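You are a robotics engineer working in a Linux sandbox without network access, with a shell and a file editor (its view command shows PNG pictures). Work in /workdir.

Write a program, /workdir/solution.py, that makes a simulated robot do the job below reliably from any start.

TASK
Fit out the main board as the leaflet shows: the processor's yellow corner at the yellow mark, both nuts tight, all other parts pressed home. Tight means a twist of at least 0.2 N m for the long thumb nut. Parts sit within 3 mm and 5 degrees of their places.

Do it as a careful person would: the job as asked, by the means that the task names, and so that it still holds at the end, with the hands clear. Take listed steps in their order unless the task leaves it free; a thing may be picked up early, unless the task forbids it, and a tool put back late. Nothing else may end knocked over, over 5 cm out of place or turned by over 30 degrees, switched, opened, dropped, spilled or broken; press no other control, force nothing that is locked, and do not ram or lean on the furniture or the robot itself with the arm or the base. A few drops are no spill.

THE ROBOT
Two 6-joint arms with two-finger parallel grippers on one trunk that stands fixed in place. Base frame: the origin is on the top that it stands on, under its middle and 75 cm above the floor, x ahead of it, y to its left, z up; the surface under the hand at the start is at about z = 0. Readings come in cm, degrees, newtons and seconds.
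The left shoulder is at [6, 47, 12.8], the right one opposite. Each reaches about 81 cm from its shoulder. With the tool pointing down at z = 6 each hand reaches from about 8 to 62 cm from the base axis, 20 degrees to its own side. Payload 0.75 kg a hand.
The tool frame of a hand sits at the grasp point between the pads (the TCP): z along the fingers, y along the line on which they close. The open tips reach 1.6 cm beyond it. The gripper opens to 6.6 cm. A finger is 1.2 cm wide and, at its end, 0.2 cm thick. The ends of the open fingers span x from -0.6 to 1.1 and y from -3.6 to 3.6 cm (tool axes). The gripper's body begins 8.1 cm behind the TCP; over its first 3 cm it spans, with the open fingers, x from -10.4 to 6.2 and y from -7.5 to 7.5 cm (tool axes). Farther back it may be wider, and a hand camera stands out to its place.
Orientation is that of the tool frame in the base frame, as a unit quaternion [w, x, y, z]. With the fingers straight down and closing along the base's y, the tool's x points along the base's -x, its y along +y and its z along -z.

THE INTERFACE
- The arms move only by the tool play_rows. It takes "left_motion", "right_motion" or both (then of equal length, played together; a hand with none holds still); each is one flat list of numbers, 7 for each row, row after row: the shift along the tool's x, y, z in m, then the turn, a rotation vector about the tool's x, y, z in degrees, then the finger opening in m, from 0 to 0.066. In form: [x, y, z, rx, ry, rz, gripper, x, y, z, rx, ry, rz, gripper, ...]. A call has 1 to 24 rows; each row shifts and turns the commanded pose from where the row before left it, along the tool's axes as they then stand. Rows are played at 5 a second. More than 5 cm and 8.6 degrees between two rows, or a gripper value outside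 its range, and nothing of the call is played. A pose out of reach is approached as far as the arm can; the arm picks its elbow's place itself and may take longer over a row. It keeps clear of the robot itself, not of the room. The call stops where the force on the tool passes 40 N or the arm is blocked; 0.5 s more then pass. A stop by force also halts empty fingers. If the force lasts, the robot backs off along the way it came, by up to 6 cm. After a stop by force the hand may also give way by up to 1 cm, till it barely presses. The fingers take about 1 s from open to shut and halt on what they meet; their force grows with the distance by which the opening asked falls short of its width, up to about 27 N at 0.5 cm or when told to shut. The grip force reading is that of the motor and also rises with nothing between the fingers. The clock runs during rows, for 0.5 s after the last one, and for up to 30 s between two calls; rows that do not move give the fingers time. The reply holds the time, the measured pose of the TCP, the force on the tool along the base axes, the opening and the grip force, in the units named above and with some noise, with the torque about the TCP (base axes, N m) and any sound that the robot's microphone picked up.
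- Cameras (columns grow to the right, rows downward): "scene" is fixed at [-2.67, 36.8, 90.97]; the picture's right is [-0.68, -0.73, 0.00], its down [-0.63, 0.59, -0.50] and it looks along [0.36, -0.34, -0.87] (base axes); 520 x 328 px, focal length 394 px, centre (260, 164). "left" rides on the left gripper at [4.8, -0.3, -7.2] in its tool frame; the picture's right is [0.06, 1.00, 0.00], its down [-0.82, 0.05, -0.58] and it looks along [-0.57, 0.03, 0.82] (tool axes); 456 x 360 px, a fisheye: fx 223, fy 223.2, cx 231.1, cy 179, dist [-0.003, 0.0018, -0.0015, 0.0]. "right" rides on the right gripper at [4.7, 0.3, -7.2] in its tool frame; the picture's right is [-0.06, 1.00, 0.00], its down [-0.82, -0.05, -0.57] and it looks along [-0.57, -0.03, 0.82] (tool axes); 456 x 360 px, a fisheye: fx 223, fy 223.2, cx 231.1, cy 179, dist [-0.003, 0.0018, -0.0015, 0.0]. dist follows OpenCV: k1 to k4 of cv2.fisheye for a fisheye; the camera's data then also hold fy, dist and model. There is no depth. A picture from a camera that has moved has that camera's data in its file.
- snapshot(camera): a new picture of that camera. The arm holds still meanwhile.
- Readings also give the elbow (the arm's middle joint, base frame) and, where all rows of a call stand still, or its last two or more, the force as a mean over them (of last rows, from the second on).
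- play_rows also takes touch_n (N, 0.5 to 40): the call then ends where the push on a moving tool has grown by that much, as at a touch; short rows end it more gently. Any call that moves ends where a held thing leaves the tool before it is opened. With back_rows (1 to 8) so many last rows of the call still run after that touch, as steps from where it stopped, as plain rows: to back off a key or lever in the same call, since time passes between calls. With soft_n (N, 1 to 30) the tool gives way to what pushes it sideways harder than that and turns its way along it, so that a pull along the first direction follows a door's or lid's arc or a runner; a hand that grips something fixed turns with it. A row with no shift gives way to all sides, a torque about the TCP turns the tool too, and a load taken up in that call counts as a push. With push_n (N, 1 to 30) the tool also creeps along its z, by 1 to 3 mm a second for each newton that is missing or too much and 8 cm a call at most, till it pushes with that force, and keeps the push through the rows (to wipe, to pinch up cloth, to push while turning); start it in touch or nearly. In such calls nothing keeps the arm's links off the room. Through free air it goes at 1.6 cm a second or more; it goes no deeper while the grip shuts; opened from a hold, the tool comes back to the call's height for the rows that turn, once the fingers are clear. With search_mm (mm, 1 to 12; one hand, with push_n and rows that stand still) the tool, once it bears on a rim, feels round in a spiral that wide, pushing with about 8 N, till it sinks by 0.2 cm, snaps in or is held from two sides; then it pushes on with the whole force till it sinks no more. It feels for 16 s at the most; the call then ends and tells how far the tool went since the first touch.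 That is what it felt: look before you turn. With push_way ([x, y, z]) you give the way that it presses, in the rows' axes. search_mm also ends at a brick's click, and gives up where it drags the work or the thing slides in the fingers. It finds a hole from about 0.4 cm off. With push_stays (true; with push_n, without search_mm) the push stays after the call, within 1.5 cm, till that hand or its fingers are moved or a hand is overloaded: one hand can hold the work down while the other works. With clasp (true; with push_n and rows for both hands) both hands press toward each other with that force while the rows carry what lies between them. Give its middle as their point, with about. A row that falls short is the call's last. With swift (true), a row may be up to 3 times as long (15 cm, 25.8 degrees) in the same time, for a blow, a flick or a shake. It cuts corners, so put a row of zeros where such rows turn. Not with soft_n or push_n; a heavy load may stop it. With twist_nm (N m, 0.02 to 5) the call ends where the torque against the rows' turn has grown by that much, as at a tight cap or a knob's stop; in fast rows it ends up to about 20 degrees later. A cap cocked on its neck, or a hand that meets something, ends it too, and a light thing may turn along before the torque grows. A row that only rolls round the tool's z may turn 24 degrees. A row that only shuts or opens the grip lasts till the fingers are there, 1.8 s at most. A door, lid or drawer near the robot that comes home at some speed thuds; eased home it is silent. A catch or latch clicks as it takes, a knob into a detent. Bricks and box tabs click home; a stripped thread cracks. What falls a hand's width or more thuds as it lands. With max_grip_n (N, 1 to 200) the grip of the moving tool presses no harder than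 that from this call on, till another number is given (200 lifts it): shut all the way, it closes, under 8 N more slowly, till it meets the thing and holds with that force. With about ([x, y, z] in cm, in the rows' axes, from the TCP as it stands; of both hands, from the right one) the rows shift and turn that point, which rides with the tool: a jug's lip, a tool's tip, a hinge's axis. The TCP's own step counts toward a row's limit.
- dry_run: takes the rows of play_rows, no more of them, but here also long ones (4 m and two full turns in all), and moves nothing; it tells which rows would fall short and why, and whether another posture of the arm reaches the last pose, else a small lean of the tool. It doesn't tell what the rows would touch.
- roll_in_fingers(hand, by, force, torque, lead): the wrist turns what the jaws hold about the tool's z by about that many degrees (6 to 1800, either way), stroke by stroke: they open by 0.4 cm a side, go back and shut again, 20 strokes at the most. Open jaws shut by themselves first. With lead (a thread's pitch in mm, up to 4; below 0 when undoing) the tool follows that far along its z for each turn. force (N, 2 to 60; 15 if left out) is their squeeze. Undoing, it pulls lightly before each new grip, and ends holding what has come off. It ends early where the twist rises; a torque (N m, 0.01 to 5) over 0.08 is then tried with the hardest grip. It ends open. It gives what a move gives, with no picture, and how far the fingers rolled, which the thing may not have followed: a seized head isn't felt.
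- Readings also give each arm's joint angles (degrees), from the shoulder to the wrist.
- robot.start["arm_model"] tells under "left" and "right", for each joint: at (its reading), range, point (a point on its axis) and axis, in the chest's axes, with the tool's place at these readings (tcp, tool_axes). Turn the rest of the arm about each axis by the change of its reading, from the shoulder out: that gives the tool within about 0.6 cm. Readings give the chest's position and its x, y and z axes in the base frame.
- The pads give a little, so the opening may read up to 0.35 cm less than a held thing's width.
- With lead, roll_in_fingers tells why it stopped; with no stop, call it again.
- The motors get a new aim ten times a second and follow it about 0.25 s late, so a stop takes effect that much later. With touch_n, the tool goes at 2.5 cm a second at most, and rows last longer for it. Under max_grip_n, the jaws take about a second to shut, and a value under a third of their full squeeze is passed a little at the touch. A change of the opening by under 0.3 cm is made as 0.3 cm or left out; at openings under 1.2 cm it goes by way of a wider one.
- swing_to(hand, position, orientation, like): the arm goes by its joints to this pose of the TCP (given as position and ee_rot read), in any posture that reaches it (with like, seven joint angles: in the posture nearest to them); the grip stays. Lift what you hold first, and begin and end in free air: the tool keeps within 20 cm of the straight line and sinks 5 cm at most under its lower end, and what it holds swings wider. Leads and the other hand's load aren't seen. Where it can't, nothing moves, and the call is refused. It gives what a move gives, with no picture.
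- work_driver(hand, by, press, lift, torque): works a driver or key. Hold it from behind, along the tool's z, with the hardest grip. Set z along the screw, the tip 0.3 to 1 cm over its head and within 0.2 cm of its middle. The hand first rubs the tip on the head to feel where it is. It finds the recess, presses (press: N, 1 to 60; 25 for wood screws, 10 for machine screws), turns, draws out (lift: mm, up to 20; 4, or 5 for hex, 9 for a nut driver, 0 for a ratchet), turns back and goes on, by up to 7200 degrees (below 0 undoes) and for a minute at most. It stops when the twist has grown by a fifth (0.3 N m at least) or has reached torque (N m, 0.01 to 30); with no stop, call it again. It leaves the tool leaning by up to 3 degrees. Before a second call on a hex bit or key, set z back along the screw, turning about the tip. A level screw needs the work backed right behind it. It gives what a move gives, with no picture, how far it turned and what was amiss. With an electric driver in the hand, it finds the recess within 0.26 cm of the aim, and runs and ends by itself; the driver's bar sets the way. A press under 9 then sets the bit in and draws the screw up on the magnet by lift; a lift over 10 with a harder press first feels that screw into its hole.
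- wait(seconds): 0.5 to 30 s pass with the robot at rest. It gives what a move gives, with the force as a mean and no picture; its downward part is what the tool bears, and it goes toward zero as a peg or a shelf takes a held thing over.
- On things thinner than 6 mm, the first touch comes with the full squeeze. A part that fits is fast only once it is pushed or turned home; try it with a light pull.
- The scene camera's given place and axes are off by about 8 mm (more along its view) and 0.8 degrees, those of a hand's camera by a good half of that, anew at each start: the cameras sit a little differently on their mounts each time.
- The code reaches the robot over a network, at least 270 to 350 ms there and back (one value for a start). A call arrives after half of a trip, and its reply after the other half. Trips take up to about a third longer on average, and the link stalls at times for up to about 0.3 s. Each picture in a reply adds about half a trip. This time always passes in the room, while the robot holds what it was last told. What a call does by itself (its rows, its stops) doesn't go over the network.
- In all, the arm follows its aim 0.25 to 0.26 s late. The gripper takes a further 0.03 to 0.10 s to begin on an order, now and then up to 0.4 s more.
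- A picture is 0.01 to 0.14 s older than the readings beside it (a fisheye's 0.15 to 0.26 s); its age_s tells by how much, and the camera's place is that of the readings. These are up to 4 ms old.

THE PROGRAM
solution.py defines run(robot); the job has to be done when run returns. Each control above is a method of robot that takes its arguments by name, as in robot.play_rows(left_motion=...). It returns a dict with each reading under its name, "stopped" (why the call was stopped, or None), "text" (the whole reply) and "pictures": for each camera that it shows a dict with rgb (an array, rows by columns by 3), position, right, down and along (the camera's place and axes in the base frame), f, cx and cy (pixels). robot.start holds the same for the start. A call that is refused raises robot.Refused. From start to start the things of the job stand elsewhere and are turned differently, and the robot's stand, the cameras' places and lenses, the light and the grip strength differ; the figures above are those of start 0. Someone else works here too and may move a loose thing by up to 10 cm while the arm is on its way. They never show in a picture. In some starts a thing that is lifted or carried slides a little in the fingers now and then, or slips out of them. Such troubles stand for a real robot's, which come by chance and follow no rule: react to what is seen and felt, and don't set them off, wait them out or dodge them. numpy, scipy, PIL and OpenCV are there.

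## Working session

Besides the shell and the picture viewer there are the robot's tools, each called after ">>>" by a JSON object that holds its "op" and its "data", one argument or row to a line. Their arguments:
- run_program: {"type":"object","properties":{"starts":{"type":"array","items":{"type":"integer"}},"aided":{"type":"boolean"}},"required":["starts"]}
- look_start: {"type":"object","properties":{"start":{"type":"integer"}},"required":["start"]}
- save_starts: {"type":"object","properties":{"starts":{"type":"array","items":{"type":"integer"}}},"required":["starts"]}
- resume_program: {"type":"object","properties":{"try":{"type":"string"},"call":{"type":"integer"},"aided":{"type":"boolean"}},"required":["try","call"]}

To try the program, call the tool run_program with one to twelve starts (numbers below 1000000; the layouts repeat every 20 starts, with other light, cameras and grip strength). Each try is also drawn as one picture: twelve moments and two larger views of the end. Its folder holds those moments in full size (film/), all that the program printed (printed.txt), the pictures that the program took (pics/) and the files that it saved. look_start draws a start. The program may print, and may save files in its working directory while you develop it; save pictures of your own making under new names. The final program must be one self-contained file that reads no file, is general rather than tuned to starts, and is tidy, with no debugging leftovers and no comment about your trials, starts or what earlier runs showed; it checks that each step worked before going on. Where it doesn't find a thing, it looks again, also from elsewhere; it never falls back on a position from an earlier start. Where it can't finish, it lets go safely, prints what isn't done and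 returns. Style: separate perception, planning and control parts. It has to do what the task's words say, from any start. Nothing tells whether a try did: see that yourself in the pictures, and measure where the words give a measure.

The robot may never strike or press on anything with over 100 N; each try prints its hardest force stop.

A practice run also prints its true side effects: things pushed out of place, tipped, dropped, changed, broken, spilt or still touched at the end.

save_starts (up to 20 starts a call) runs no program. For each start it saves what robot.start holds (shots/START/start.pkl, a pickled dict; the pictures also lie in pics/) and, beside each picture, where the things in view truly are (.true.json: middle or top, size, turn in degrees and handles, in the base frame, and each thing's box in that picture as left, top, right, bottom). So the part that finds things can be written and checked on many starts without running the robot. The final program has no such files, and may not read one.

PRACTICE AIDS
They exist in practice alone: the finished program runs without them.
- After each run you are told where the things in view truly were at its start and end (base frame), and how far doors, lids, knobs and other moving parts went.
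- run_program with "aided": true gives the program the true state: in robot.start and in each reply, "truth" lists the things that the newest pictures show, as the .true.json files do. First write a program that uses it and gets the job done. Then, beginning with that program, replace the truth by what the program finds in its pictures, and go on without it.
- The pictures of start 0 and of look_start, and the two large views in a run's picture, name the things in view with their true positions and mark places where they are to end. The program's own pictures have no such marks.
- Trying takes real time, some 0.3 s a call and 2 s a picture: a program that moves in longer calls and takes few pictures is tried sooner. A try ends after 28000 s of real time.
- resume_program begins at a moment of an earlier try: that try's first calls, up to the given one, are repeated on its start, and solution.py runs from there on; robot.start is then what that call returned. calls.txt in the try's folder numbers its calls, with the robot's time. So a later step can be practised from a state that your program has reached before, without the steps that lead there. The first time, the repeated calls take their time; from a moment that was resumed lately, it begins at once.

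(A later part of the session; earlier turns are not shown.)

```bash
cd /workdir/src; cat c_kinematics* d_camera* e_calibration*
```

```text
# ======================================================================================
# The arms' kinematics
# ======================================================================================

MOVING_JOINTS = [0, 1, 3, 4, 5, 6]
DOWN = np.diag([-1.0, 1.0, -1.0])


def about(axis, angles):
    """Rotation matrices about coordinate axis 0, 1 or 2, for an array of angles."""
    R = np.zeros(np.shape(angles) + (3, 3))
    i, j = (axis + 1) % 3, (axis + 2) % 3
    R[..., axis, axis] = 1
    R[..., i, i] = R[..., j, j] = np.cos(angles)
    R[..., j, i] = np.sin(angles)
    R[..., i, j] = -np.sin(angles)
    return R


class Chain:
    """One arm as its motors read it, in the base frame. All methods take arrays of postures or poses."""

    FLANGE = turn(Y, 90)

    def __init__(self, model, chest):
        at, ranges, points, axes = (np.array(model[k], float)[MOVING_JOINTS] for k in ("at", "range", "point", "axis"))
        hand = np.sign(axes[0, 2])
        self.signs = np.array([hand, 1, 1, hand, 1, hand])
        self.low, self.high = np.radians(ranges.T)
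        self.shoulder = points[1] + chest
        upper = points[2] - points[1]
        self.upper = np.linalg.norm(upper)
        self.rake = np.arctan2(upper @ np.cross(axes[1], Z), upper[2]) - np.radians(at[1])
        self.fore = np.linalg.norm(points[4] - points[2])
        self.hand = np.linalg.norm(model["tcp"] - points[4])

    def links(self, q):
        """Elbow, wrist, the forearm's and the wrist's axes and the tool's pose."""
        q = np.moveaxis(np.asarray(q, float), -1, 0)
        waist = about(2, q[0])
        elbow = self.shoulder + self.upper * (waist @ about(1, q[1] + self.rake))[..., 2]
        forearm = waist @ about(1, q[1] + q[2] - np.pi / 2) @ about(0, q[3])
        wrist = elbow + self.fore * forearm[..., 0]
        M = np.zeros(q.shape[1:] + (4, 4))
        M[..., :3, :3] = forearm @ about(1, q[4]) @ about(0, q[5]) @ self.FLANGE
        M[..., :3, 3], M[..., 3, 3] = wrist + self.hand * M[..., :3, 2], 1
        return elbow, wrist, waist, forearm, M

    def forward(self, q):
        return self.links(q)[-1]

    def inverse(self, M):
        """The posture with the elbow up and the wrist bent down; out of reach the elbow is NaN."""
        w = M[..., :3, 3] - self.hand * M[..., :3, 2] - self.shoulder
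        out, span = np.hypot(w[..., 0], w[..., 1]), np.linalg.norm(w, axis=-1)
        with np.errstate(invalid="ignore"):
            raised = np.arccos((self.upper ** 2 + span ** 2 - self.fore ** 2) / (2 * self.upper * span))
            bend = np.arccos((span ** 2 - self.upper ** 2 - self.fore ** 2) / (2 * self.upper * self.fore))
        q0 = np.arctan2(w[..., 1], w[..., 0])
        q1 = np.arctan2(out, w[..., 2]) - raised - self.rake
        q2 = bend + self.rake
        R = np.swapaxes(about(2, q0) @ about(1, q1 + q2 - np.pi / 2), -1, -2) @ M[..., :3, :3] @ self.FLANGE.T
        q3, q5 = np.arctan2(R[..., 1, 0], -R[..., 2, 0]), np.arctan2(R[..., 0, 1], R[..., 0, 2])
        return np.stack([q0, q1, q2, q3, np.arccos(np.clip(R[..., 0, 0], -1, 1)), q5], -1)

    def margin(self, q):
        """How many degrees a posture keeps from the joints' ends, a stretched elbow and a straight wrist."""
        low, high = np.maximum(self.low, np.radians([-180, -90, 26, -100, 12, -180])), self.high.copy()
        high[3] = np.radians(100)
        return np.degrees(np.nan_to_num(np.minimum(q - low, high - q), nan=-1.0).min(-1))

    def load(self, q):
        """Roughly the torques that the arm's own weight puts on its joints, in N m."""
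        elbow, wrist, waist, forearm, M = self.links(q)
        hand = M[..., :3, 3] - 11 * M[..., :3, 2] - 0.8 * M[..., :3, 0]
        masses = [(1, 0.8, (self.shoulder + elbow) / 2), (2, 0.75, (elbow + wrist) / 2), (5, 0.8, hand)]
        joints = [(self.shoulder, waist[..., 2]), (self.shoulder, waist[..., 1]), (elbow, waist[..., 1]),
                  (wrist, forearm[..., 0]), (wrist, forearm[..., 1]), (wrist, M[..., :3, 2])]
        return np.stack([sum((np.cross(centre - point, -0.098 * mass * Z) * axis).sum(-1)
                             for last, mass, centre in masses if last >= j)
                         for j, (point, axis) in enumerate(joints)], -1)
# ======================================================================================
# Perception: pictures, and fitting models to their edges
# ======================================================================================

OPPONENT = np.array([[0.33, 0.34, 0.33], [1.0, -1.0, 0.0], [0.5, 0.5, -1.0]])


class Lens:
    """A fisheye lens."""

    def __init__(self, picture):
        self.f = np.array([picture["f"], picture["fy"]])
        self.c = np.array([picture["cx"], picture["cy"]])
        self.k = np.r_[np.array(picture["dist"])[::-1], 1.0]
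        self.height, self.width = picture["rgb"].shape[:2]
        pixels = np.dstack(np.meshgrid(np.arange(self.width), np.arange(self.height)))
        self.grid = self.rays(pixels)
        self.usable = np.linalg.norm(pixels - self.c, axis=-1) < 0.49 * self.width

    def project(self, points):
        r = np.hypot(points[..., 0], points[..., 1]) + 1e-12
        theta = np.arctan2(r, points[..., 2])
        return points[..., :2] * (theta * np.polyval(self.k, theta ** 2) / r)[..., None] * self.f + self.c

    def rays(self, pixels):
        xy = (np.asarray(pixels, float) - self.c) / self.f
        d = np.linalg.norm(xy, axis=-1) + 1e-12
        theta = d
        for _ in range(3):
            theta = d / np.polyval(self.k, theta ** 2)
        return np.concatenate([xy * (np.sin(theta) / d)[..., None], np.cos(theta)[..., None]], -1)


@dataclass
class View:
    """A picture with its lens, the camera's pose and the pixels that show the room rather than the hand."""
    rgb: np.ndarray
    lens: Lens
    pose: np.ndarray
    free: np.ndarray
    located: bool = False

    def project(self, points):
        return self.lens.project((np.asarray(points) - self.pose[:3, 3]) @ self.pose[:3, :3])

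    def rays(self, pixels):
        return self.lens.rays(pixels) @ self.pose[:3, :3].T

    def shows(self, pixels):
        u, v = np.moveaxis(np.round(pixels).astype(int), -1, 0)
        inside = (u >= 0) & (u < self.lens.width) & (v >= 0) & (v < self.lens.height)
        return inside & self.free[v * inside, u * inside]

    def sample(self, pixels, image=None):
        pixels = pixels.astype(np.float32)
        image = self.rgb if image is None else image
        return cv2.remap(image, pixels[..., 0], pixels[..., 1], cv2.INTER_LINEAR, borderMode=cv2.BORDER_REPLICATE)


def shaded(hits):
    """The colour to expect where rays hit: faces that look up are the brightest."""
    return hits.colour * (0.5 + 0.5 * hits.normal[:, 2:3])


@dataclass
class Edges:
    """Visible edge points of a solid in one view: their indices, and the change of colour to expect across them."""
    index: np.ndarray
    contrast: np.ndarray


def edge_frames(view, solid, M, index):
    """World points, their pixels and the edges' unit normals in the picture."""
    points = apply(M, solid.points[index])
    pixels = view.project(points)
    along = unit(view.project(points + 0.01 * solid.tangents[index] @ M[:3, :3].T) - pixels)
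    return points, pixels, along[:, ::-1] * [-1, 1]


def visible_edges(view, solid, M, others):
    eye = view.pose[:3, 3]
    sight = unit(apply(inv(M), eye) - solid.points)
    facing = (np.einsum("nfk,nk->nf", solid.flanks, sight) > 0).sum(1)
    across = np.abs((solid.tangents * sight).sum(1)) < 0.95
    index = np.flatnonzero(np.where(solid.smooth, facing == 1, facing > 0) & across)
    index = index[view.shows(view.project(apply(M, solid.points[index])))]
    points, pixels, normals = edge_frames(view, solid, M, index)
    hits = cast([(solid, M)] + others, eye, view.rays(np.vstack([pixels - 0.7 * normals, pixels + 0.7 * normals])))
    n, distance = len(index), np.linalg.norm(points - eye, axis=1)
    depth, own = hits.depth.reshape(2, n), hits.body.reshape(2, n) == 0
    slack = np.where(solid.smooth[index], 0.05, 0.025) * distance
    seen = (own & (np.abs(depth - distance) < slack)).any(0) & (depth > distance - slack).all(0)
    colours = shaded(hits) @ OPPONENT.T
    contrast = colours[n:] - colours[:n]
    seen &= np.linalg.norm(contrast, axis=1) > 10
    return Edges(index[seen], contrast[seen])


def measure_edges(view, solid, M, edges, reach):
    """Looks up to reach pixels across each edge point for the expected change of colour.

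    Returns the points, how their offsets change with their world positions, the offsets found and their weights."""
    points, pixels, normals = edge_frames(view, solid, M, edges.index)
    if not len(points):
        return points, points, np.zeros(0), np.zeros(0)
    steps = np.arange(-reach - 1.5, reach + 1.51, 0.5)
    lines = pixels[:, None] + steps[:, None] * normals[:, None]
    along = normals[:, None, ::-1] * [-1, 1]
    strip = sum(view.sample(lines + s * along) for s in (-1, 0, 1)) / 3
    level = np.einsum("nsc,nc->ns", strip, unit(edges.contrast) @ OPPONENT)
    rise = level[:, 3:] + level[:, 2:-1] - level[:, 1:-2] - level[:, :-3]
    rise = (rise[:, 1:] + rise[:, :-1]) / 4
    free = view.shows(lines)
    before, middle, after = rise[:, :-2], rise[:, 1:-1], rise[:, 2:]
    expected = np.linalg.norm(edges.contrast, axis=1)
    strength = np.minimum(middle / (0.4 * expected[:, None] + 4), 1 + middle / 1e3)
    peaks = np.where((middle >= before) & (middle > after) & free[:, :-6] & free[:, 6:], strength, 0)
    best = (peaks * np.exp(-0.7 * (steps[3:-3] / reach) ** 2)).argmax(1)
    rows = np.arange(len(best))
    a, b, c = before[rows, best], middle[rows, best], after[rows, best]
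    offsets = steps[3:-3][best] + 0.25 * np.clip((a - c) / np.minimum(a - 2 * b + c, -1e-6), -1, 1)
    weights = np.where(peaks[rows, best] > 0.2, peaks[rows, best], 0) * np.minimum(b / 25, 1)
    gradient = np.stack([((view.project(points + 0.01 * e) - pixels) * normals).sum(1) / 0.01 for e in (X, Y, Z)], 1)
    return points, gradient, offsets, weights


def robust_step(J, offsets, weights, scale, information, error):
    """Gauss-Newton step that mostly ignores offsets beyond scale, drawn toward error by the given information.

    Returns the step and the information that the offsets hold."""
    step = np.zeros(J.shape[1])
    for s in (3 * scale, 2 * scale, scale, scale):
        w = weights / (1 + ((offsets - J @ step) / s) ** 2) ** 2 / max(scale, 0.7) ** 2
        H = J.T @ (J * w[:, None])
        step = np.linalg.solve(H + information, J.T @ (w * offsets) + information @ error)
    return step, H


def spread(cm, degrees):
    """Information matrix of a pose that is known to so many cm and degrees."""
    return np.diag(1 / np.r_[np.broadcast_to(cm, 3), np.radians(np.broadcast_to(degrees, 3))] ** 2)


@dataclass
class Fit:
    """A fitted pose, its information matrix and the share of the model's edge points that the pictures bear out."""
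    pose: np.ndarray
    information: np.ndarray
    support: float
    count: int


def fit_pose(views, solid, M, others, information, reaches=(6, 4, 3, 2, 2), prior=None):
    """Refines the pose M of a solid, which stands among the other bodies, from its edges in the views."""
    prior = M if prior is None else prior
    drawn, H, support, count = None, np.zeros((6, 6)), 0.0, 0
    for reach in reaches:
        if drawn is None or angle(inv(drawn) @ M) > 3 or np.linalg.norm(drawn[:3, 3] - M[:3, 3]) > 0.3:
            drawn, edges = M, [visible_edges(view, solid, M, others) for view in views]
        found = [measure_edges(view, solid, M, e, reach) for view, e in zip(views, edges)]
        points, gradient, offsets, weights = (np.concatenate(column) for column in zip(*found))
        J = np.hstack([gradient, np.cross(points - M[:3, 3], gradient)])
        step, H = robust_step(J, offsets, weights, 0.35 * reach, information, difference(prior, M))
        M, count = nudge(M, step), len(offsets)
        support = (np.minimum(2 * weights, 1) * (np.abs(offsets - J @ step) < 1)).sum() / max(count, 10)
    return Fit(M, H, support, count)
# ======================================================================================
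# Perception: where the hands and their cameras truly are
# ======================================================================================

SIDES = ("left", "right")


class Calibration:
    """Maps motor readings to true poses in the kit's frame, and learns that map from pictures.

    Its numbers are the base's place, then for each arm the joints' offsets, their give under load and
    the error of the camera's mount."""

    ARM = np.r_[np.radians([1.0, 0.8, 0.8, 2, 2, 2]), np.radians([0.001, 0.06, 0.12, 0.5, 0.5, 0.01]),
                [0.4] * 3, np.radians([0.5] * 3)]
    SIGMA = np.r_[3, 3, 0.1, np.radians([0.05, 0.05, 3]), ARM, ARM]
    UNMODELLED = np.linalg.inv(spread(0.04, 0.12))

    def __init__(self, chains, mounts):
        self.chains, self.mounts = chains, mounts
        self.stand = np.eye(4)
        self.x = np.zeros(len(self.SIGMA))
        self.covariance = np.diag(self.SIGMA ** 2)
        self.records = []

    def _terms(self, side, x):
        x = self.x if x is None else x
        own = x[6:].reshape(2, -1)[SIDES.index(side)]
        return nudge(self.stand, x[:6]), own[:6], own[6:12], own[12:]

    def base(self):
        return self._terms(SIDES[0], None)[0]

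    def tool(self, side, q, x=None):
        base, offsets, give, _ = self._terms(side, x)
        chain = self.chains[side]
        return base @ chain.forward(q + offsets + give * chain.load(q))

    def mount(self, side, x=None):
        return nudge(self.mounts[side], self._terms(side, x)[3])

    def camera(self, side, q, x=None):
        return self.tool(side, q, x) @ self.mount(side, x)

    def posture(self, side, M):
        """The readings at which the tool truly is at M."""
        base, offsets, give, _ = self._terms(side, None)
        chain = self.chains[side]
        q = chain.inverse(inv(base) @ M) - offsets
        return q - give * chain.load(q)

    def _slopes(self, predict):
        """Poses predicted from the present numbers, and how they change with each number."""
        now = predict(self.x)
        slopes = np.zeros(now.shape[:-2] + (6, len(self.x)))
        for k, step in enumerate(np.diag(self.SIGMA) * 1e-3):
            moved = predict(self.x + step)
            W = moved[..., :3, :3] @ np.swapaxes(now[..., :3, :3], -1, -2)
            slopes[..., :3, k] = (moved[..., :3, 3] - now[..., :3, 3]) / step[k]
            slopes[..., 3:, k] = W[..., [2, 0, 1], [1, 2, 0]] / step[k]
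        return now, slopes

    def doubt(self, side, q):
        """Covariance of the camera's predicted pose."""
        J = self._slopes(lambda x: self.camera(side, q, x))[1]
        return J @ self.covariance @ J.T + self.UNMODELLED

    def learn(self, side, q, M, information):
        """Takes in a camera pose seen at readings q, or with q None a camera's pose on its tool."""
        floor = self.UNMODELLED if q is not None else np.linalg.inv(spread(0.02, 0.1))
        self.records.append((side, q, M, np.linalg.solve(np.eye(6) + information @ floor, information)))
        groups = [[r for r in self.records if r[0] == s and (r[1] is None) == fixed] for s in SIDES for fixed in (0, 1)]
        groups = [g for g in groups if g]

        def predict(x):
            return np.concatenate([np.tile(self.mount(g[0][0], x), (len(g), 1, 1)) if g[0][1] is None
                                   else self.camera(g[0][0], np.array([r[1] for r in g]), x) for g in groups])

        for _ in range(2):
            H, b = np.diag(self.SIGMA ** -2), -self.x / self.SIGMA ** 2
            for (_, _, seen, W), predicted, J in zip(sum(groups, []), *self._slopes(predict)):
                error = difference(seen, predicted)
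                if seen is not M:
                    W = W / (1 + error @ W @ error / 15)
                H, b = H + J.T @ W @ J, b + J.T @ W @ error
            self.covariance = np.linalg.inv(H)
            self.x = self.x + self.covariance @ b


def plan_view(view, centre, half, cell, height):
    """The picture as seen from above on a level plane, and where it is valid; rows run along x."""
    ticks = np.arange(-half, half + cell / 2, cell)
    points = np.dstack(np.meshgrid(ticks + centre[0], ticks + centre[1], [height], indexing="ij"))
    pixels = view.project(points)
    return view.sample(pixels), view.shows(pixels), points


def find_kit(view):
    """Rough pose of the kit in the frame of the view's pose, by matching the board's look from above."""
    cell = 0.4
    image, valid, points = plan_view(view, view.pose[:2, 3], 44, cell, BOARD_TOP)
    red = np.log(image[..., 0] + 20)
    valid = valid.astype(np.float32)
    local = cv2.GaussianBlur(red * valid, (0, 0), 12) / (cv2.GaussianBlur(valid, (0, 0), 12) + 1e-3)
    red = np.clip(red - local, -0.5, 0.5) * valid
    ticks = np.arange(-45, 46) * cell
    eye = np.array([0, 0, 500.0])
    floor = np.dstack(np.meshgrid(ticks, ticks, [BOARD_TOP], indexing="ij")).reshape(-1, 3)
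    look = np.log(cast([(KIT, np.eye(4))] + GROUND, eye, unit(floor - eye)).colour[:, 0] + 20).reshape(91, 91)
    near = ((np.abs(floor[:, 0]) < 12) & (np.abs(floor[:, 1]) < 15)).reshape(91, 91)
    look = ((look - cv2.GaussianBlur(look, (0, 0), 12)) * near).astype(np.float32)
    found = []
    for yaw in range(0, 360, 3):
        turned = cv2.warpAffine(look, cv2.getRotationMatrix2D((45, 45), yaw, 1), (91, 91))
        _, score, _, (j, i) = cv2.minMaxLoc(cv2.matchTemplate(red, turned, cv2.TM_CCORR))
        found.append((score, yaw, points[i + 45, j + 45] * [1, 1, 0]))
    _, yaw, place = max(found, key=lambda f: f[0])
    return [pose(turn(Z, yaw + flip), place) for flip in (0, 180)]


def best_shifts(view, solid, M, edges, radius, count):
    """The shifts in the picture, up to radius pixels, at which the model's edges match best."""
    keep = np.linspace(0, len(edges.index) - 1, min(len(edges.index), 500)).astype(int)
    _, pixels, normals = edge_frames(view, solid, M, edges.index[keep])
    stride = max(1.0, radius / 12)
    smooth = cv2.GaussianBlur(view.rgb, (0, 0), 0.8 * stride)
    shifts = np.dstack(np.meshgrid(*[np.arange(-12, 13) * stride] * 2)).reshape(-1, 2)
    shifts = shifts[np.linalg.norm(shifts, axis=1) <= radius]
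    places = pixels[:, None] + shifts
    change = view.sample(places + stride * normals[:, None], smooth) - view.sample(places - stride * normals[:, None], smooth)
    rise = np.einsum("nsc,nc->ns", change, unit(edges.contrast[keep]) @ OPPONENT)
    score = (np.tanh(rise / (0.5 * np.linalg.norm(edges.contrast[keep], axis=1))[:, None]) * view.shows(places)).sum(0)
    best = []
    for _ in range(count):
        best.append(shifts[score.argmax()])
        score[np.linalg.norm(shifts - best[-1], axis=1) < 3 * stride] = -1e9
    return best


def locate_camera(view, solid, covariance, others):
    """Fits the camera's pose to the edges of a solid at the origin, starting from the view's pose and its covariance."""
    guess, eye = view.pose, np.eye(4)
    lever = np.eye(6)
    lever[:3, 3:] = np.cross(guess[:3, 3], np.eye(3)).T
    information = np.linalg.inv(lever @ covariance @ lever.T)
    blur = view.lens.f[0] * np.sqrt(np.trace(covariance[:3, :3]) / guess[2, 3] ** 2 + np.trace(covariance[3:, 3:]))
    starts, reaches = [eye], (4, 2.5, 2)
    if blur > 5:
        edges = visible_edges(view, solid, eye, others)
        if len(edges.index) < 50:
            return Fit(guess, np.zeros((6, 6)), 0.0, 0)
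        middle = view.project(solid.points[edges.index].mean(0))
        starts = [shift(guess[:3, 3]) @ pose(between(view.rays(middle), view.rays(middle + s))) @ shift(-guess[:3, 3])
                  for s in best_shifts(view, solid, eye, edges, min(2.5 * blur, 45), 2)]
        reaches = (14, 10, 10, 7, 7, 5, 4, 3, 2, 2) if blur > 12 else (7, 5, 4, 3, 2, 2)
    best = None
    for start in starts:
        fit = fit_pose([view], solid, start, others, information, reaches, prior=eye)
        if best is None or fit.support > best.support:
            best = fit
        if best.support > 0.6:
            break
    back = np.linalg.inv(lever)
    return Fit(inv(best.pose) @ guess, lever.T @ best.information @ lever, best.support, best.count)


def read_pose(reply, side):
    w, x, y, z = reply[side + "_ee_rot"]
    return pose(Rotation.from_quat([x, y, z, w]).as_matrix(), reply[side + "_position"])


def read_camera(picture):
    axes = np.c_[picture["right"], picture["down"], picture["along"]]
    return pose(Rotation.from_matrix(axes).as_matrix(), picture["position"])


class Eyes:
    """Turns the hands' pictures into views with true poses and even colours, and keeps the calibration up to date."""

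    def __init__(self, start, chains):
        pictures = start["pictures"]
        self.lenses = {side: Lens(pictures[side]) for side in SIDES}
        mounts = {side: inv(read_pose(start, side)) @ read_camera(pictures[side]) for side in SIDES}
        self.calibration = Calibration(chains, mounts)
        self.gains = {side: np.ones(3) for side in SIDES}
        self.trims = {side: np.eye(4) for side in SIDES}

    def readings(self, side, picture):
        return self.calibration.chains[side].inverse(read_camera(picture) @ inv(self.calibration.mounts[side]))

    def see_fingers(self, side, picture, opening):
        """Learns from the sight of the empty fingers how the camera sits on the hand."""
        lens = self.lenses[side]
        view = View(picture["rgb"].astype(np.float32), lens, self.calibration.mount(side), lens.usable)
        fit = locate_camera(view, Solid(finger_pieces(opening, FINGER[:2]), 0.1), np.linalg.inv(spread(0.3, 0.5)), [])
        if fit.support > 0.45:
            self.calibration.learn(side, None, fit.pose, fit.information)

    def raw_view(self, side, picture, opening):
        lens, mount = self.lenses[side], self.calibration.mount(side)
        coarse = lens.grid[::2, ::2]
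        hits = cast([(Solid(finger_pieces(opening), 100), np.eye(4))], mount[:3, 3], coarse.reshape(-1, 3) @ mount[:3, :3].T)
        fingers = cv2.resize((hits.body == 0).reshape(coarse.shape[:2]).astype(np.uint8), (lens.width, lens.height))
        free = lens.usable & (cv2.dilate(fingers, np.ones((7, 7))) == 0)
        return View(picture["rgb"].astype(np.float32), lens, self.calibration.camera(side, self.readings(side, picture)), free)

    def find_stand(self, side, picture, opening):
        """Looks for the kit with nothing known of its place; tells whether it was found."""
        calibration, found = self.calibration, []
        calibration.stand = np.eye(4)
        for kit in find_kit(self.raw_view(side, picture, opening)):
            calibration.stand = inv(kit)
            view = self.raw_view(side, picture, opening)
            found.append((locate_camera(view, KIT, calibration.doubt(side, self.readings(side, picture)), GROUND), inv(kit)))
        fit, calibration.stand = max(found, key=lambda f: f[0].support)
        return fit.support > 0.5 and fit.count > 300

    def develop(self, side, picture, opening, bodies):
        """The view that a picture gives; bodies are the parts that may hide the kit."""
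        calibration, q = self.calibration, self.readings(side, picture)
        view = self.raw_view(side, picture, opening)
        fit = locate_camera(view, KIT, calibration.doubt(side, q), bodies + GROUND)
        view.located = fit.support > 0.45 and fit.count > 150
        if view.located:
            calibration.learn(side, q, fit.pose, fit.information)
            model, W = calibration.camera(side, q), np.linalg.inv(calibration.doubt(side, q))
            view.pose = nudge(model, np.linalg.solve(W + fit.information, fit.information @ difference(fit.pose, model)))
        self.trims[side] = view.pose @ inv(calibration.camera(side, q))
        self.balance(side, view, bodies)
        return view

    def balance(self, side, view, bodies):
        """Scales the picture's colours so that mat, table and board have their known ones."""
        rays, seen = view.lens.grid[::7, ::7][view.free[::7, ::7]], view.rgb[::7, ::7][view.free[::7, ::7]]
        rays = rays @ view.pose[:3, :3].T
        hits = cast([(KIT, np.eye(4))] + bodies + GROUND, view.pose[:3, 3], rays)
        places = view.pose[:3, 3] + rays * hits.depth[:, None]
        usable = (hits.normal[:, 2] > 0.9) & (np.abs(places[:, :2]) < [20, 37]).all(1) & (seen.max(1) < 253)
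        for surfaces in ([MAT], [MAT, TABLE, LAMINATE]):
            chosen = usable & (hits.colour[:, None] == np.array(surfaces)).all(2).any(1)
            if chosen.sum() > 120:
                self.gains[side] = np.median(hits.colour[chosen] / (seen[chosen] + 0.5), axis=0)
                break
        view.rgb *= self.gains[side].astype(np.float32)

    def tool(self, side, q):
        return self.trims[side] @ self.calibration.tool(side, q)

    def posture(self, side, M):
        return self.calibration.posture(side, inv(self.trims[side]) @ M)
```

```bash
cd /workdir/src; cat f_scene* g_finding*
```

```text
# ======================================================================================
# Perception: what stands where
# ======================================================================================

CELL, CORNER, CELLS = 0.1, np.array([-36.0, -56.0]), (740, 1120)


def cell_of(points):
    index = ((points[..., :2] - CORNER) / CELL + 0.5).astype(np.int32)
    return np.clip(index[..., 0], 0, CELLS[0] - 1), np.clip(index[..., 1], 0, CELLS[1] - 1)


def raise_heights(heights, solid, M):
    """Draws the top of a solid into a map of heights."""
    for piece in solid.pieces:
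        corners, normals = apply(M, piece.corners), piece.normals @ M[:3, :3].T
        (i0, j0), (i1, j1) = cell_of(corners.min(0)), cell_of(corners.max(0))
        x, y = CORNER[0] + CELL * np.arange(i0, i1 + 1)[:, None], CORNER[1] + CELL * np.arange(j0, j1 + 1)
        top, bottom = np.full((len(x), len(y)), corners[:, 2].max()), np.full((len(x), len(y)), -1e3)
        for normal, offset in zip(normals, piece.offsets + normals @ M[:3, 3] + 0.01):
            z = (offset - normal[0] * x - normal[1] * y) / (normal[2] if abs(normal[2]) > 1e-5 else 1e-5)
            top, bottom = (top, np.maximum(bottom, z)) if normal[2] < -1e-5 else (np.minimum(top, z), bottom)
        window = heights[i0:i1 + 1, j0:j1 + 1]
        window[:] = np.where(top >= bottom, np.maximum(window, top), window)
    return heights


class Tints:
    """Pixels as brightness and two hues, ready to be compared with colours."""

    def __init__(self, rgb):
        self.level, self.a, self.b = np.moveaxis(rgb @ OPPONENT.T.astype(np.float32), -1, 0)
        clipped = np.maximum(rgb.max(-1) - 225, 0)
        self.weight = (2.5 + 0.01 * self.level + 0.075 * np.hypot(self.a, self.b) + 0.1 * clipped) ** -2

    def unlike(self, colour, darkest=0.4):
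        """Squared error of each pixel against a colour, in any light from darkest on and with some sheen."""
        level, a, b = np.moveaxis(np.asarray(colour, np.float32) @ OPPONENT.T.astype(np.float32), -1, 0)
        light = (level * self.level / 400 + (a * self.a + b * self.b) * self.weight) / (level ** 2 / 400 + (a * a + b * b) * self.weight)
        light = np.clip(light, darkest, 1.2)
        sheen = self.level - light * level
        return (sheen / np.where(sheen > 0, 22, 10)) ** 2 + ((self.a - light * a) ** 2 + (self.b - light * b) ** 2) * self.weight


@dataclass(eq=False)
class Part:
    """A part: where it is, if known, the views taken since it last moved, and the step that it has been seated for."""
    kind: Kind
    pose: np.ndarray = None
    views: list = field(default_factory=list)
    step: str = None

    def middle(self):
        return apply(self.pose, self.kind.middle())


class Scene:
    """The parts, and the heights of everything else that a hand could meet."""

    def __init__(self):
        self.parts = [Part(kind) for _, kind, _ in STEPS]
        self.floor = raise_heights(np.zeros(CELLS, np.float32), KIT, np.eye(4))
        self.open_ground = cv2.dilate((self.floor[::5, ::5] > 0).astype(np.uint8), np.ones((21, 21))) > 0
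        self.blanket = 7.0
        self.clutter = self.clutter_heights()

    def bodies(self, without=None):
        return [(part.kind.solid, part.pose) for part in self.parts if part.pose is not None and part is not without]

    def clutter_heights(self):
        """Wherever a wide patch of ground is not known to be open, something steep is taken to stand."""
        closed = cv2.morphologyEx((~self.open_ground).astype(np.uint8), cv2.MORPH_OPEN, np.ones((19, 19)))
        inward = cv2.distanceTransform(closed, cv2.DIST_L2, 5) * 5 * CELL
        return cv2.resize(np.minimum(1.8 * inward, 26), CELLS[::-1])

    def map_ground(self, views):
        """Marks as open the ground where the views show bare table."""
        x, y = (CORNER[k] + CELL * np.arange(2, CELLS[k], 5) for k in (0, 1))
        ground = np.dstack(np.meshgrid(x, y, [0.0], indexing="ij"))
        votes = np.zeros(ground.shape[:2])
        for view in views:
            pixels = view.project(ground)
            near = np.linalg.norm(ground - view.pose[:3, 3], axis=-1) < 2.6 * view.pose[2, 3]
            bare = view.shows(pixels) & near & (Tints(view.sample(pixels)).unlike(TABLE, 0.55) < 9)
            votes += cv2.morphologyEx(bare.astype(np.uint8), cv2.MORPH_OPEN, np.ones((3, 3)))
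        mat = cv2.dilate((self.floor[2::5, 2::5] > 0).astype(np.uint8), np.ones((5, 5))) > 0
        patches = cv2.connectedComponents(((votes > 0) | mat).astype(np.uint8), connectivity=4)[1]
        self.open_ground = patches == patches[mat][0]
        self.blanket, self.clutter = 0.0, self.clutter_heights()

    def heights(self, without=None):
        heights = self.floor.copy()
        for solid, M in self.bodies(without):
            raise_heights(heights, solid, M)
        return heights
# ======================================================================================
# Perception: finding the parts
# ======================================================================================

SQUARE_TURNS = Rotation.create_group("O").as_matrix()


def sphere_points(count):
    z = 1 - (2 * np.arange(count) + 1) / count
    a = np.arange(count) * np.pi * (3 - np.sqrt(5))
    return np.c_[np.sqrt(1 - z * z) * np.cos(a), np.sqrt(1 - z * z) * np.sin(a), z]


def facing(direction):
    """Two unit vectors across a direction."""
    right = unit(np.cross(direction, X if abs(direction[2]) > 0.9 else Z))
    return right, np.cross(direction, right)


def square(centre, axes, half, count):
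    ticks = np.linspace(-half, half, count)
    return centre + ticks[:, None, None] * axes[0] + ticks[None, :, None] * axes[1]


class Looks:
    """How a kind of part looks from all sides: points of its skin about its middle, their colours, and the area."""

    WAYS = sphere_points(160)

    def __init__(self, kind):
        solid, middle = kind.solid, kind.middle()
        self.palette = np.unique([piece.colour for piece in solid.pieces], axis=0)
        self.radius = np.linalg.norm(solid.corners - middle, axis=1).max()
        points, colours, areas = [], [], []
        for way in self.WAYS:
            eye = middle + 30 * way
            rays = unit(square(middle, facing(way), self.radius, 56).reshape(-1, 3) - eye)
            hits = cast([(solid, np.eye(4))], eye, rays)
            on = np.flatnonzero(hits.body == 0)
            areas.append(len(on) * (2 * self.radius / 55) ** 2)
            on = on[(np.arange(110) * 0.618034 % 1 * len(on)).astype(int)]
            points.append(eye + rays[on] * hits.depth[on, None] - middle)
            colours.append(np.abs(hits.colour[on, None] - self.palette).sum(2).argmin(1))
        self.points, self.colours, self.areas = np.array(points, np.float32), np.array(colours), np.array(areas)
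        self.outline = np.vstack([solid.corners, solid.points[::max(1, len(solid.points) // 60)]]) - middle


looks_of = functools.cache(Looks)


def evidence(view, points, colours, bodies, slack):
    """For a grid of points: how much each colour explains the picture better than what is known to lie behind, from -1 to 1.

    Also tells which points are in sight, counting those up to slack behind a known body."""
    eye, pixels = view.pose[:3, 3], view.project(points)
    tints, (n, m) = Tints(view.sample(pixels)), points.shape[:2]
    hits = cast(bodies, eye, unit(points - eye).reshape(-1, 3))
    behind = np.pad(hits.colour.reshape(n, m, 3).astype(np.float32), ((1, 1), (1, 1), (0, 0)), "edge")
    usual = [tints.unlike(behind[i:i + n, j:j + m]) for i, j in ((1, 1), (0, 0), (0, 2), (2, 0), (2, 2))]
    printed = np.where((behind[1:-1, 1:-1] == LAMINATE).all(-1), tints.unlike(WHITE, 0.45), 99)
    usual = np.minimum(np.min(usual + [printed], axis=0), 10)
    seen = view.shows(pixels) & (hits.depth.reshape(n, m) > np.linalg.norm(points - eye, axis=-1) - slack)
    return np.array([(usual - np.minimum(tints.unlike(colour), 11)) / 10 * seen for colour in colours]), seen


class Chart:
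    """Where, seen from above, the telltale colours of some kinds stand out in a set of views."""

    STEP = 4

    def __init__(self, scene, views, kinds):
        x, y = (CORNER[k] + CELL * np.arange(CELLS[k]) for k in (0, 1))
        inner = np.s_[np.searchsorted(x, -31):np.searchsorted(x, 25):self.STEP, np.searchsorted(y, -45):np.searchsorted(y, 45):self.STEP]
        ground = cv2.morphologyEx(scene.floor, cv2.MORPH_OPEN, np.ones((31, 31)))
        self.points = np.dstack([*np.meshgrid(x[inner[0]], y[inner[1]], indexing="ij"), ground[inner] + 0.9])
        bodies, total, weight = [(KIT, np.eye(4))] + scene.bodies() + GROUND, 0, 0.3
        for view in views:
            maps, seen = evidence(view, self.points, [kind.tell for kind in kinds], bodies, 0.5)
            offset = view.pose[:3, 3] - self.points
            near = 400 * offset[..., 2] ** 2 / np.linalg.norm(offset, axis=-1) ** 4 * seen
            total, weight = total + np.maximum(maps, -0.3) * near, weight + near
        self.layers = dict(zip(kinds, (total / weight * (scene.clutter[inner] < 0.5)).astype(np.float32)))

    def places(self, kind, bodies, count):
        """The likeliest places for a kind, leaving out what the bodies account for."""
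        layer, radius = self.layers[kind].copy(), looks_of(kind).radius
        for solid, M in bodies:
            gap = solid.clearance(apply(inv(M), self.points.reshape(-1, 3))).reshape(layer.shape)
            layer[gap < 0.7] = 0
        size = np.sqrt(looks_of(kind).areas.mean()) / (self.STEP * CELL)
        score = cv2.GaussianBlur(layer, (0, 0), 0.35 * size) - 0.6 * np.maximum(cv2.GaussianBlur(layer, (0, 0), size), 0)
        while count and score.max() > 0:
            place, count = self.points[np.unravel_index(score.argmax(), score.shape)], count - 1
            score[np.linalg.norm(self.points - place, axis=-1) < 0.6 + 0.7 * radius] = -1
            yield place


def best_views(views, place, count):
    """The nearest views of a place, from different sides as far as may be."""
    left = [view for view in views if view.shows(view.project(place + np.vstack([np.eye(3), -np.eye(3)]))).sum() > 3]
    chosen = []

    def worth(view):
        offset = view.pose[:3, 3] - place
        apart = min([np.linalg.norm(unit(offset) - unit(other.pose[:3, 3] - place)) for other in chosen] + [0.6])
        return (0.4 + apart) / np.linalg.norm(offset) ** 1.5

    while left and len(chosen) < count:
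        chosen.append(left.pop(int(np.argmax([worth(view) for view in left]))))
    return chosen


class Patches:
    """The evidence for a kind's colours round one place in several views, for scoring many poses at once."""

    SIZE = 72

    def __init__(self, kind, place, views, bodies):
        self.looks, self.place, self.patches = looks_of(kind), place, []
        self.half = 1.4 * self.looks.radius + 1.0
        for view in views:
            eye = view.pose[:3, 3]
            axes = facing(unit(place - eye))
            maps, seen = evidence(view, square(place, axes, self.half, self.SIZE), self.looks.palette, bodies, self.looks.radius)
            self.patches.append((eye, np.c_[axes[0], axes[1], unit(place - eye)], maps.astype(np.float32), seen))
        self.weights = unit([1 / np.linalg.norm(place - eye) for eye, *_ in self.patches]) ** 2

    def score(self, R, middles):
        """The area that the pictures bear out, for arrays of rotations and middles; and the area in sight."""
        looks, found, shown = self.looks, 0, 0
        for weight, (eye, axes, maps, seen) in zip(self.weights, self.patches):
            way = (np.einsum("ni,nij->nj", eye - middles, R) @ looks.WAYS.T).argmax(1)
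            local = looks.points[way] @ (np.swapaxes(R, 1, 2) @ axes).astype(np.float32) + ((middles - eye) @ axes)[:, None]
            scale = np.linalg.norm(self.place - eye) * (self.SIZE - 1) / (2 * self.half) / local[..., 2]
            i, j = (np.clip(local[..., k] * scale + self.SIZE / 2, 0, self.SIZE - 1).astype(np.int32) for k in (0, 1))
            found = found + weight * looks.areas[way] * maps[looks.colours[way], i, j].mean(1)
            shown = shown + weight * looks.areas[way] * seen[i, j].mean(1)
        return found, shown


def distinct(kind, R, order, count, degrees):
    """The first few of the ordered rotations that differ from each other, however the part is turned about."""
    chosen, free = [], np.ones(len(R), bool)
    while free[order].any() and len(chosen) < count:
        chosen.append(order[free[order].argmax()])
        for S in kind.symmetries():
            free &= np.einsum("nij,ij->n", R, R[chosen[-1]] @ S[:3, :3]) < 1 + 2 * np.cos(np.radians(degrees))
    return chosen


def rough_poses(kind, patches, heights, rng):
    """A few different poses near the patches' place that explain the colours best."""
    looks = patches.looks

    def judge(R, middles, settle):
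        outline = looks.outline @ np.swapaxes(R, 1, 2) + middles[:, None]
        afloat = (outline[..., 2] - heights[cell_of(outline)]).min(1)
        middles[:, 2] -= afloat * settle
        afloat = afloat * (1 - settle)
        return patches.score(R, middles)[0] - looks.areas.mean() * np.maximum(0.15 * (afloat - 0.1), -0.5 * (afloat + 0.1)).clip(0)

    count = 2400
    R = about(2, rng.uniform(0, 2 * np.pi, count)) @ SQUARE_TURNS[rng.integers(0, 24, count)]
    R[::2] = Rotation.from_rotvec(rng.normal(0, 0.3, (count // 2, 3))).as_matrix() @ R[::2]
    middles = patches.place + rng.normal(0, 0.12 * looks.radius + 0.1, (count, 3))
    scores = judge(R, middles, np.ones(count))
    for keep, size in ((24, 1.0), (24, 0.8), (16, 0.6), (16, 0.45), (10, 0.35), (10, 0.25), (6, 0.18), (6, 0.12)):
        chosen, tries = distinct(kind, R, np.argsort(-scores), keep, 25), 700 // keep
        R, middles = np.repeat(R[chosen], tries, 0), np.repeat(middles[chosen], tries, 0)
        change = rng.normal(0, size, (len(R), 6)) * (rng.random((len(R), 6)) < 0.6) * (np.arange(len(R)) % tries > 0)[:, None]
        R = Rotation.from_rotvec(0.2 * change[:, 3:]).as_matrix() @ R
        middles = middles + (0.1 * looks.radius + 0.1) * change[:, :3]
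        scores = judge(R, middles, (np.arange(len(R)) % 2).astype(float))
    chosen = [k for k in distinct(kind, R, np.argsort(-scores), 6, 25) if scores[k] > 0.7 * scores.max() > 0]
    return [pose(R[k], middles[k] - R[k] @ kind.middle()) for k in chosen]


@dataclass
class Sighting:
    """A pose that a part may have, and how well colours and edges bear it out, each up to 1."""
    kind: Kind
    pose: np.ndarray
    colour: float
    edges: float

    def merit(self):
        return self.edges + 0.7 * min(self.colour, 0.6) + 0.3 * self.colour

    def sure(self):
        return self.edges > 0.5 and self.colour > 0.3


def refine(kind, M, views, bodies, patches=None, reaches=(5, 4, 3, 2, 2)):
    """Fits a part's pose to its edges and judges the result."""
    fit = fit_pose(views, kind.solid, M, bodies, spread(0.3, 8), reaches)
    middle = apply(fit.pose, kind.middle())
    found, shown = (patches or Patches(kind, middle, views, bodies)).score(fit.pose[None, :3, :3], middle[None])
    return Sighting(kind, fit.pose, found[0] / (shown[0] + 0.1 * looks_of(kind).areas.mean()), fit.support)


def sight(kind, place, views, bodies, heights, rng):
    """The best sighting of a kind of part near a place, or None."""
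    views = best_views(views, place, 5)
    if not views:
        return None
    patches = Patches(kind, place, views, bodies)
    found = [refine(kind, M, views, bodies, patches) for M in rough_poses(kind, patches, heights, rng)]
    found = [refine(kind, s.pose, views, bodies, patches, (4, 3, 2, 2)) for s in sorted(found, key=Sighting.merit)[-3:]]
    return max(found, key=Sighting.merit, default=None)


def overlaps(sighting, bodies):
    inner = 0.8 * (sighting.kind.solid.points - sighting.kind.middle()) + sighting.kind.middle()
    return any((solid.clearance(apply(inv(M) @ sighting.pose, inner)) < 0).mean() > 0.15 for solid, M in bodies)


def find_parts(scene, views, rng):
    """Places every part whose pose is not known and that the views show; big ones first, as they hide others."""
    missing = sorted((part for part in scene.parts if part.pose is None), key=lambda part: -looks_of(part.kind).areas.mean())
    chart = Chart(scene, views, list({part.kind: None for part in missing}))
    for part in missing:
        known, best = scene.bodies(), None
        heights = cv2.erode(scene.heights(), np.ones((3, 3)))
        for place in itertools.chain(np.array(part.kind.packed), chart.places(part.kind, known, 5)):
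            found = sight(part.kind, place, views, [(KIT, np.eye(4))] + known + GROUND, heights, rng)
            if found and not overlaps(found, known) and (best is None or found.merit() > best.merit()):
                best = found
            if best and best.sure():
                break
        if best and best.merit() > 0.6:
            part.pose, part.views, part.sighting = best.pose, list(views), best
```

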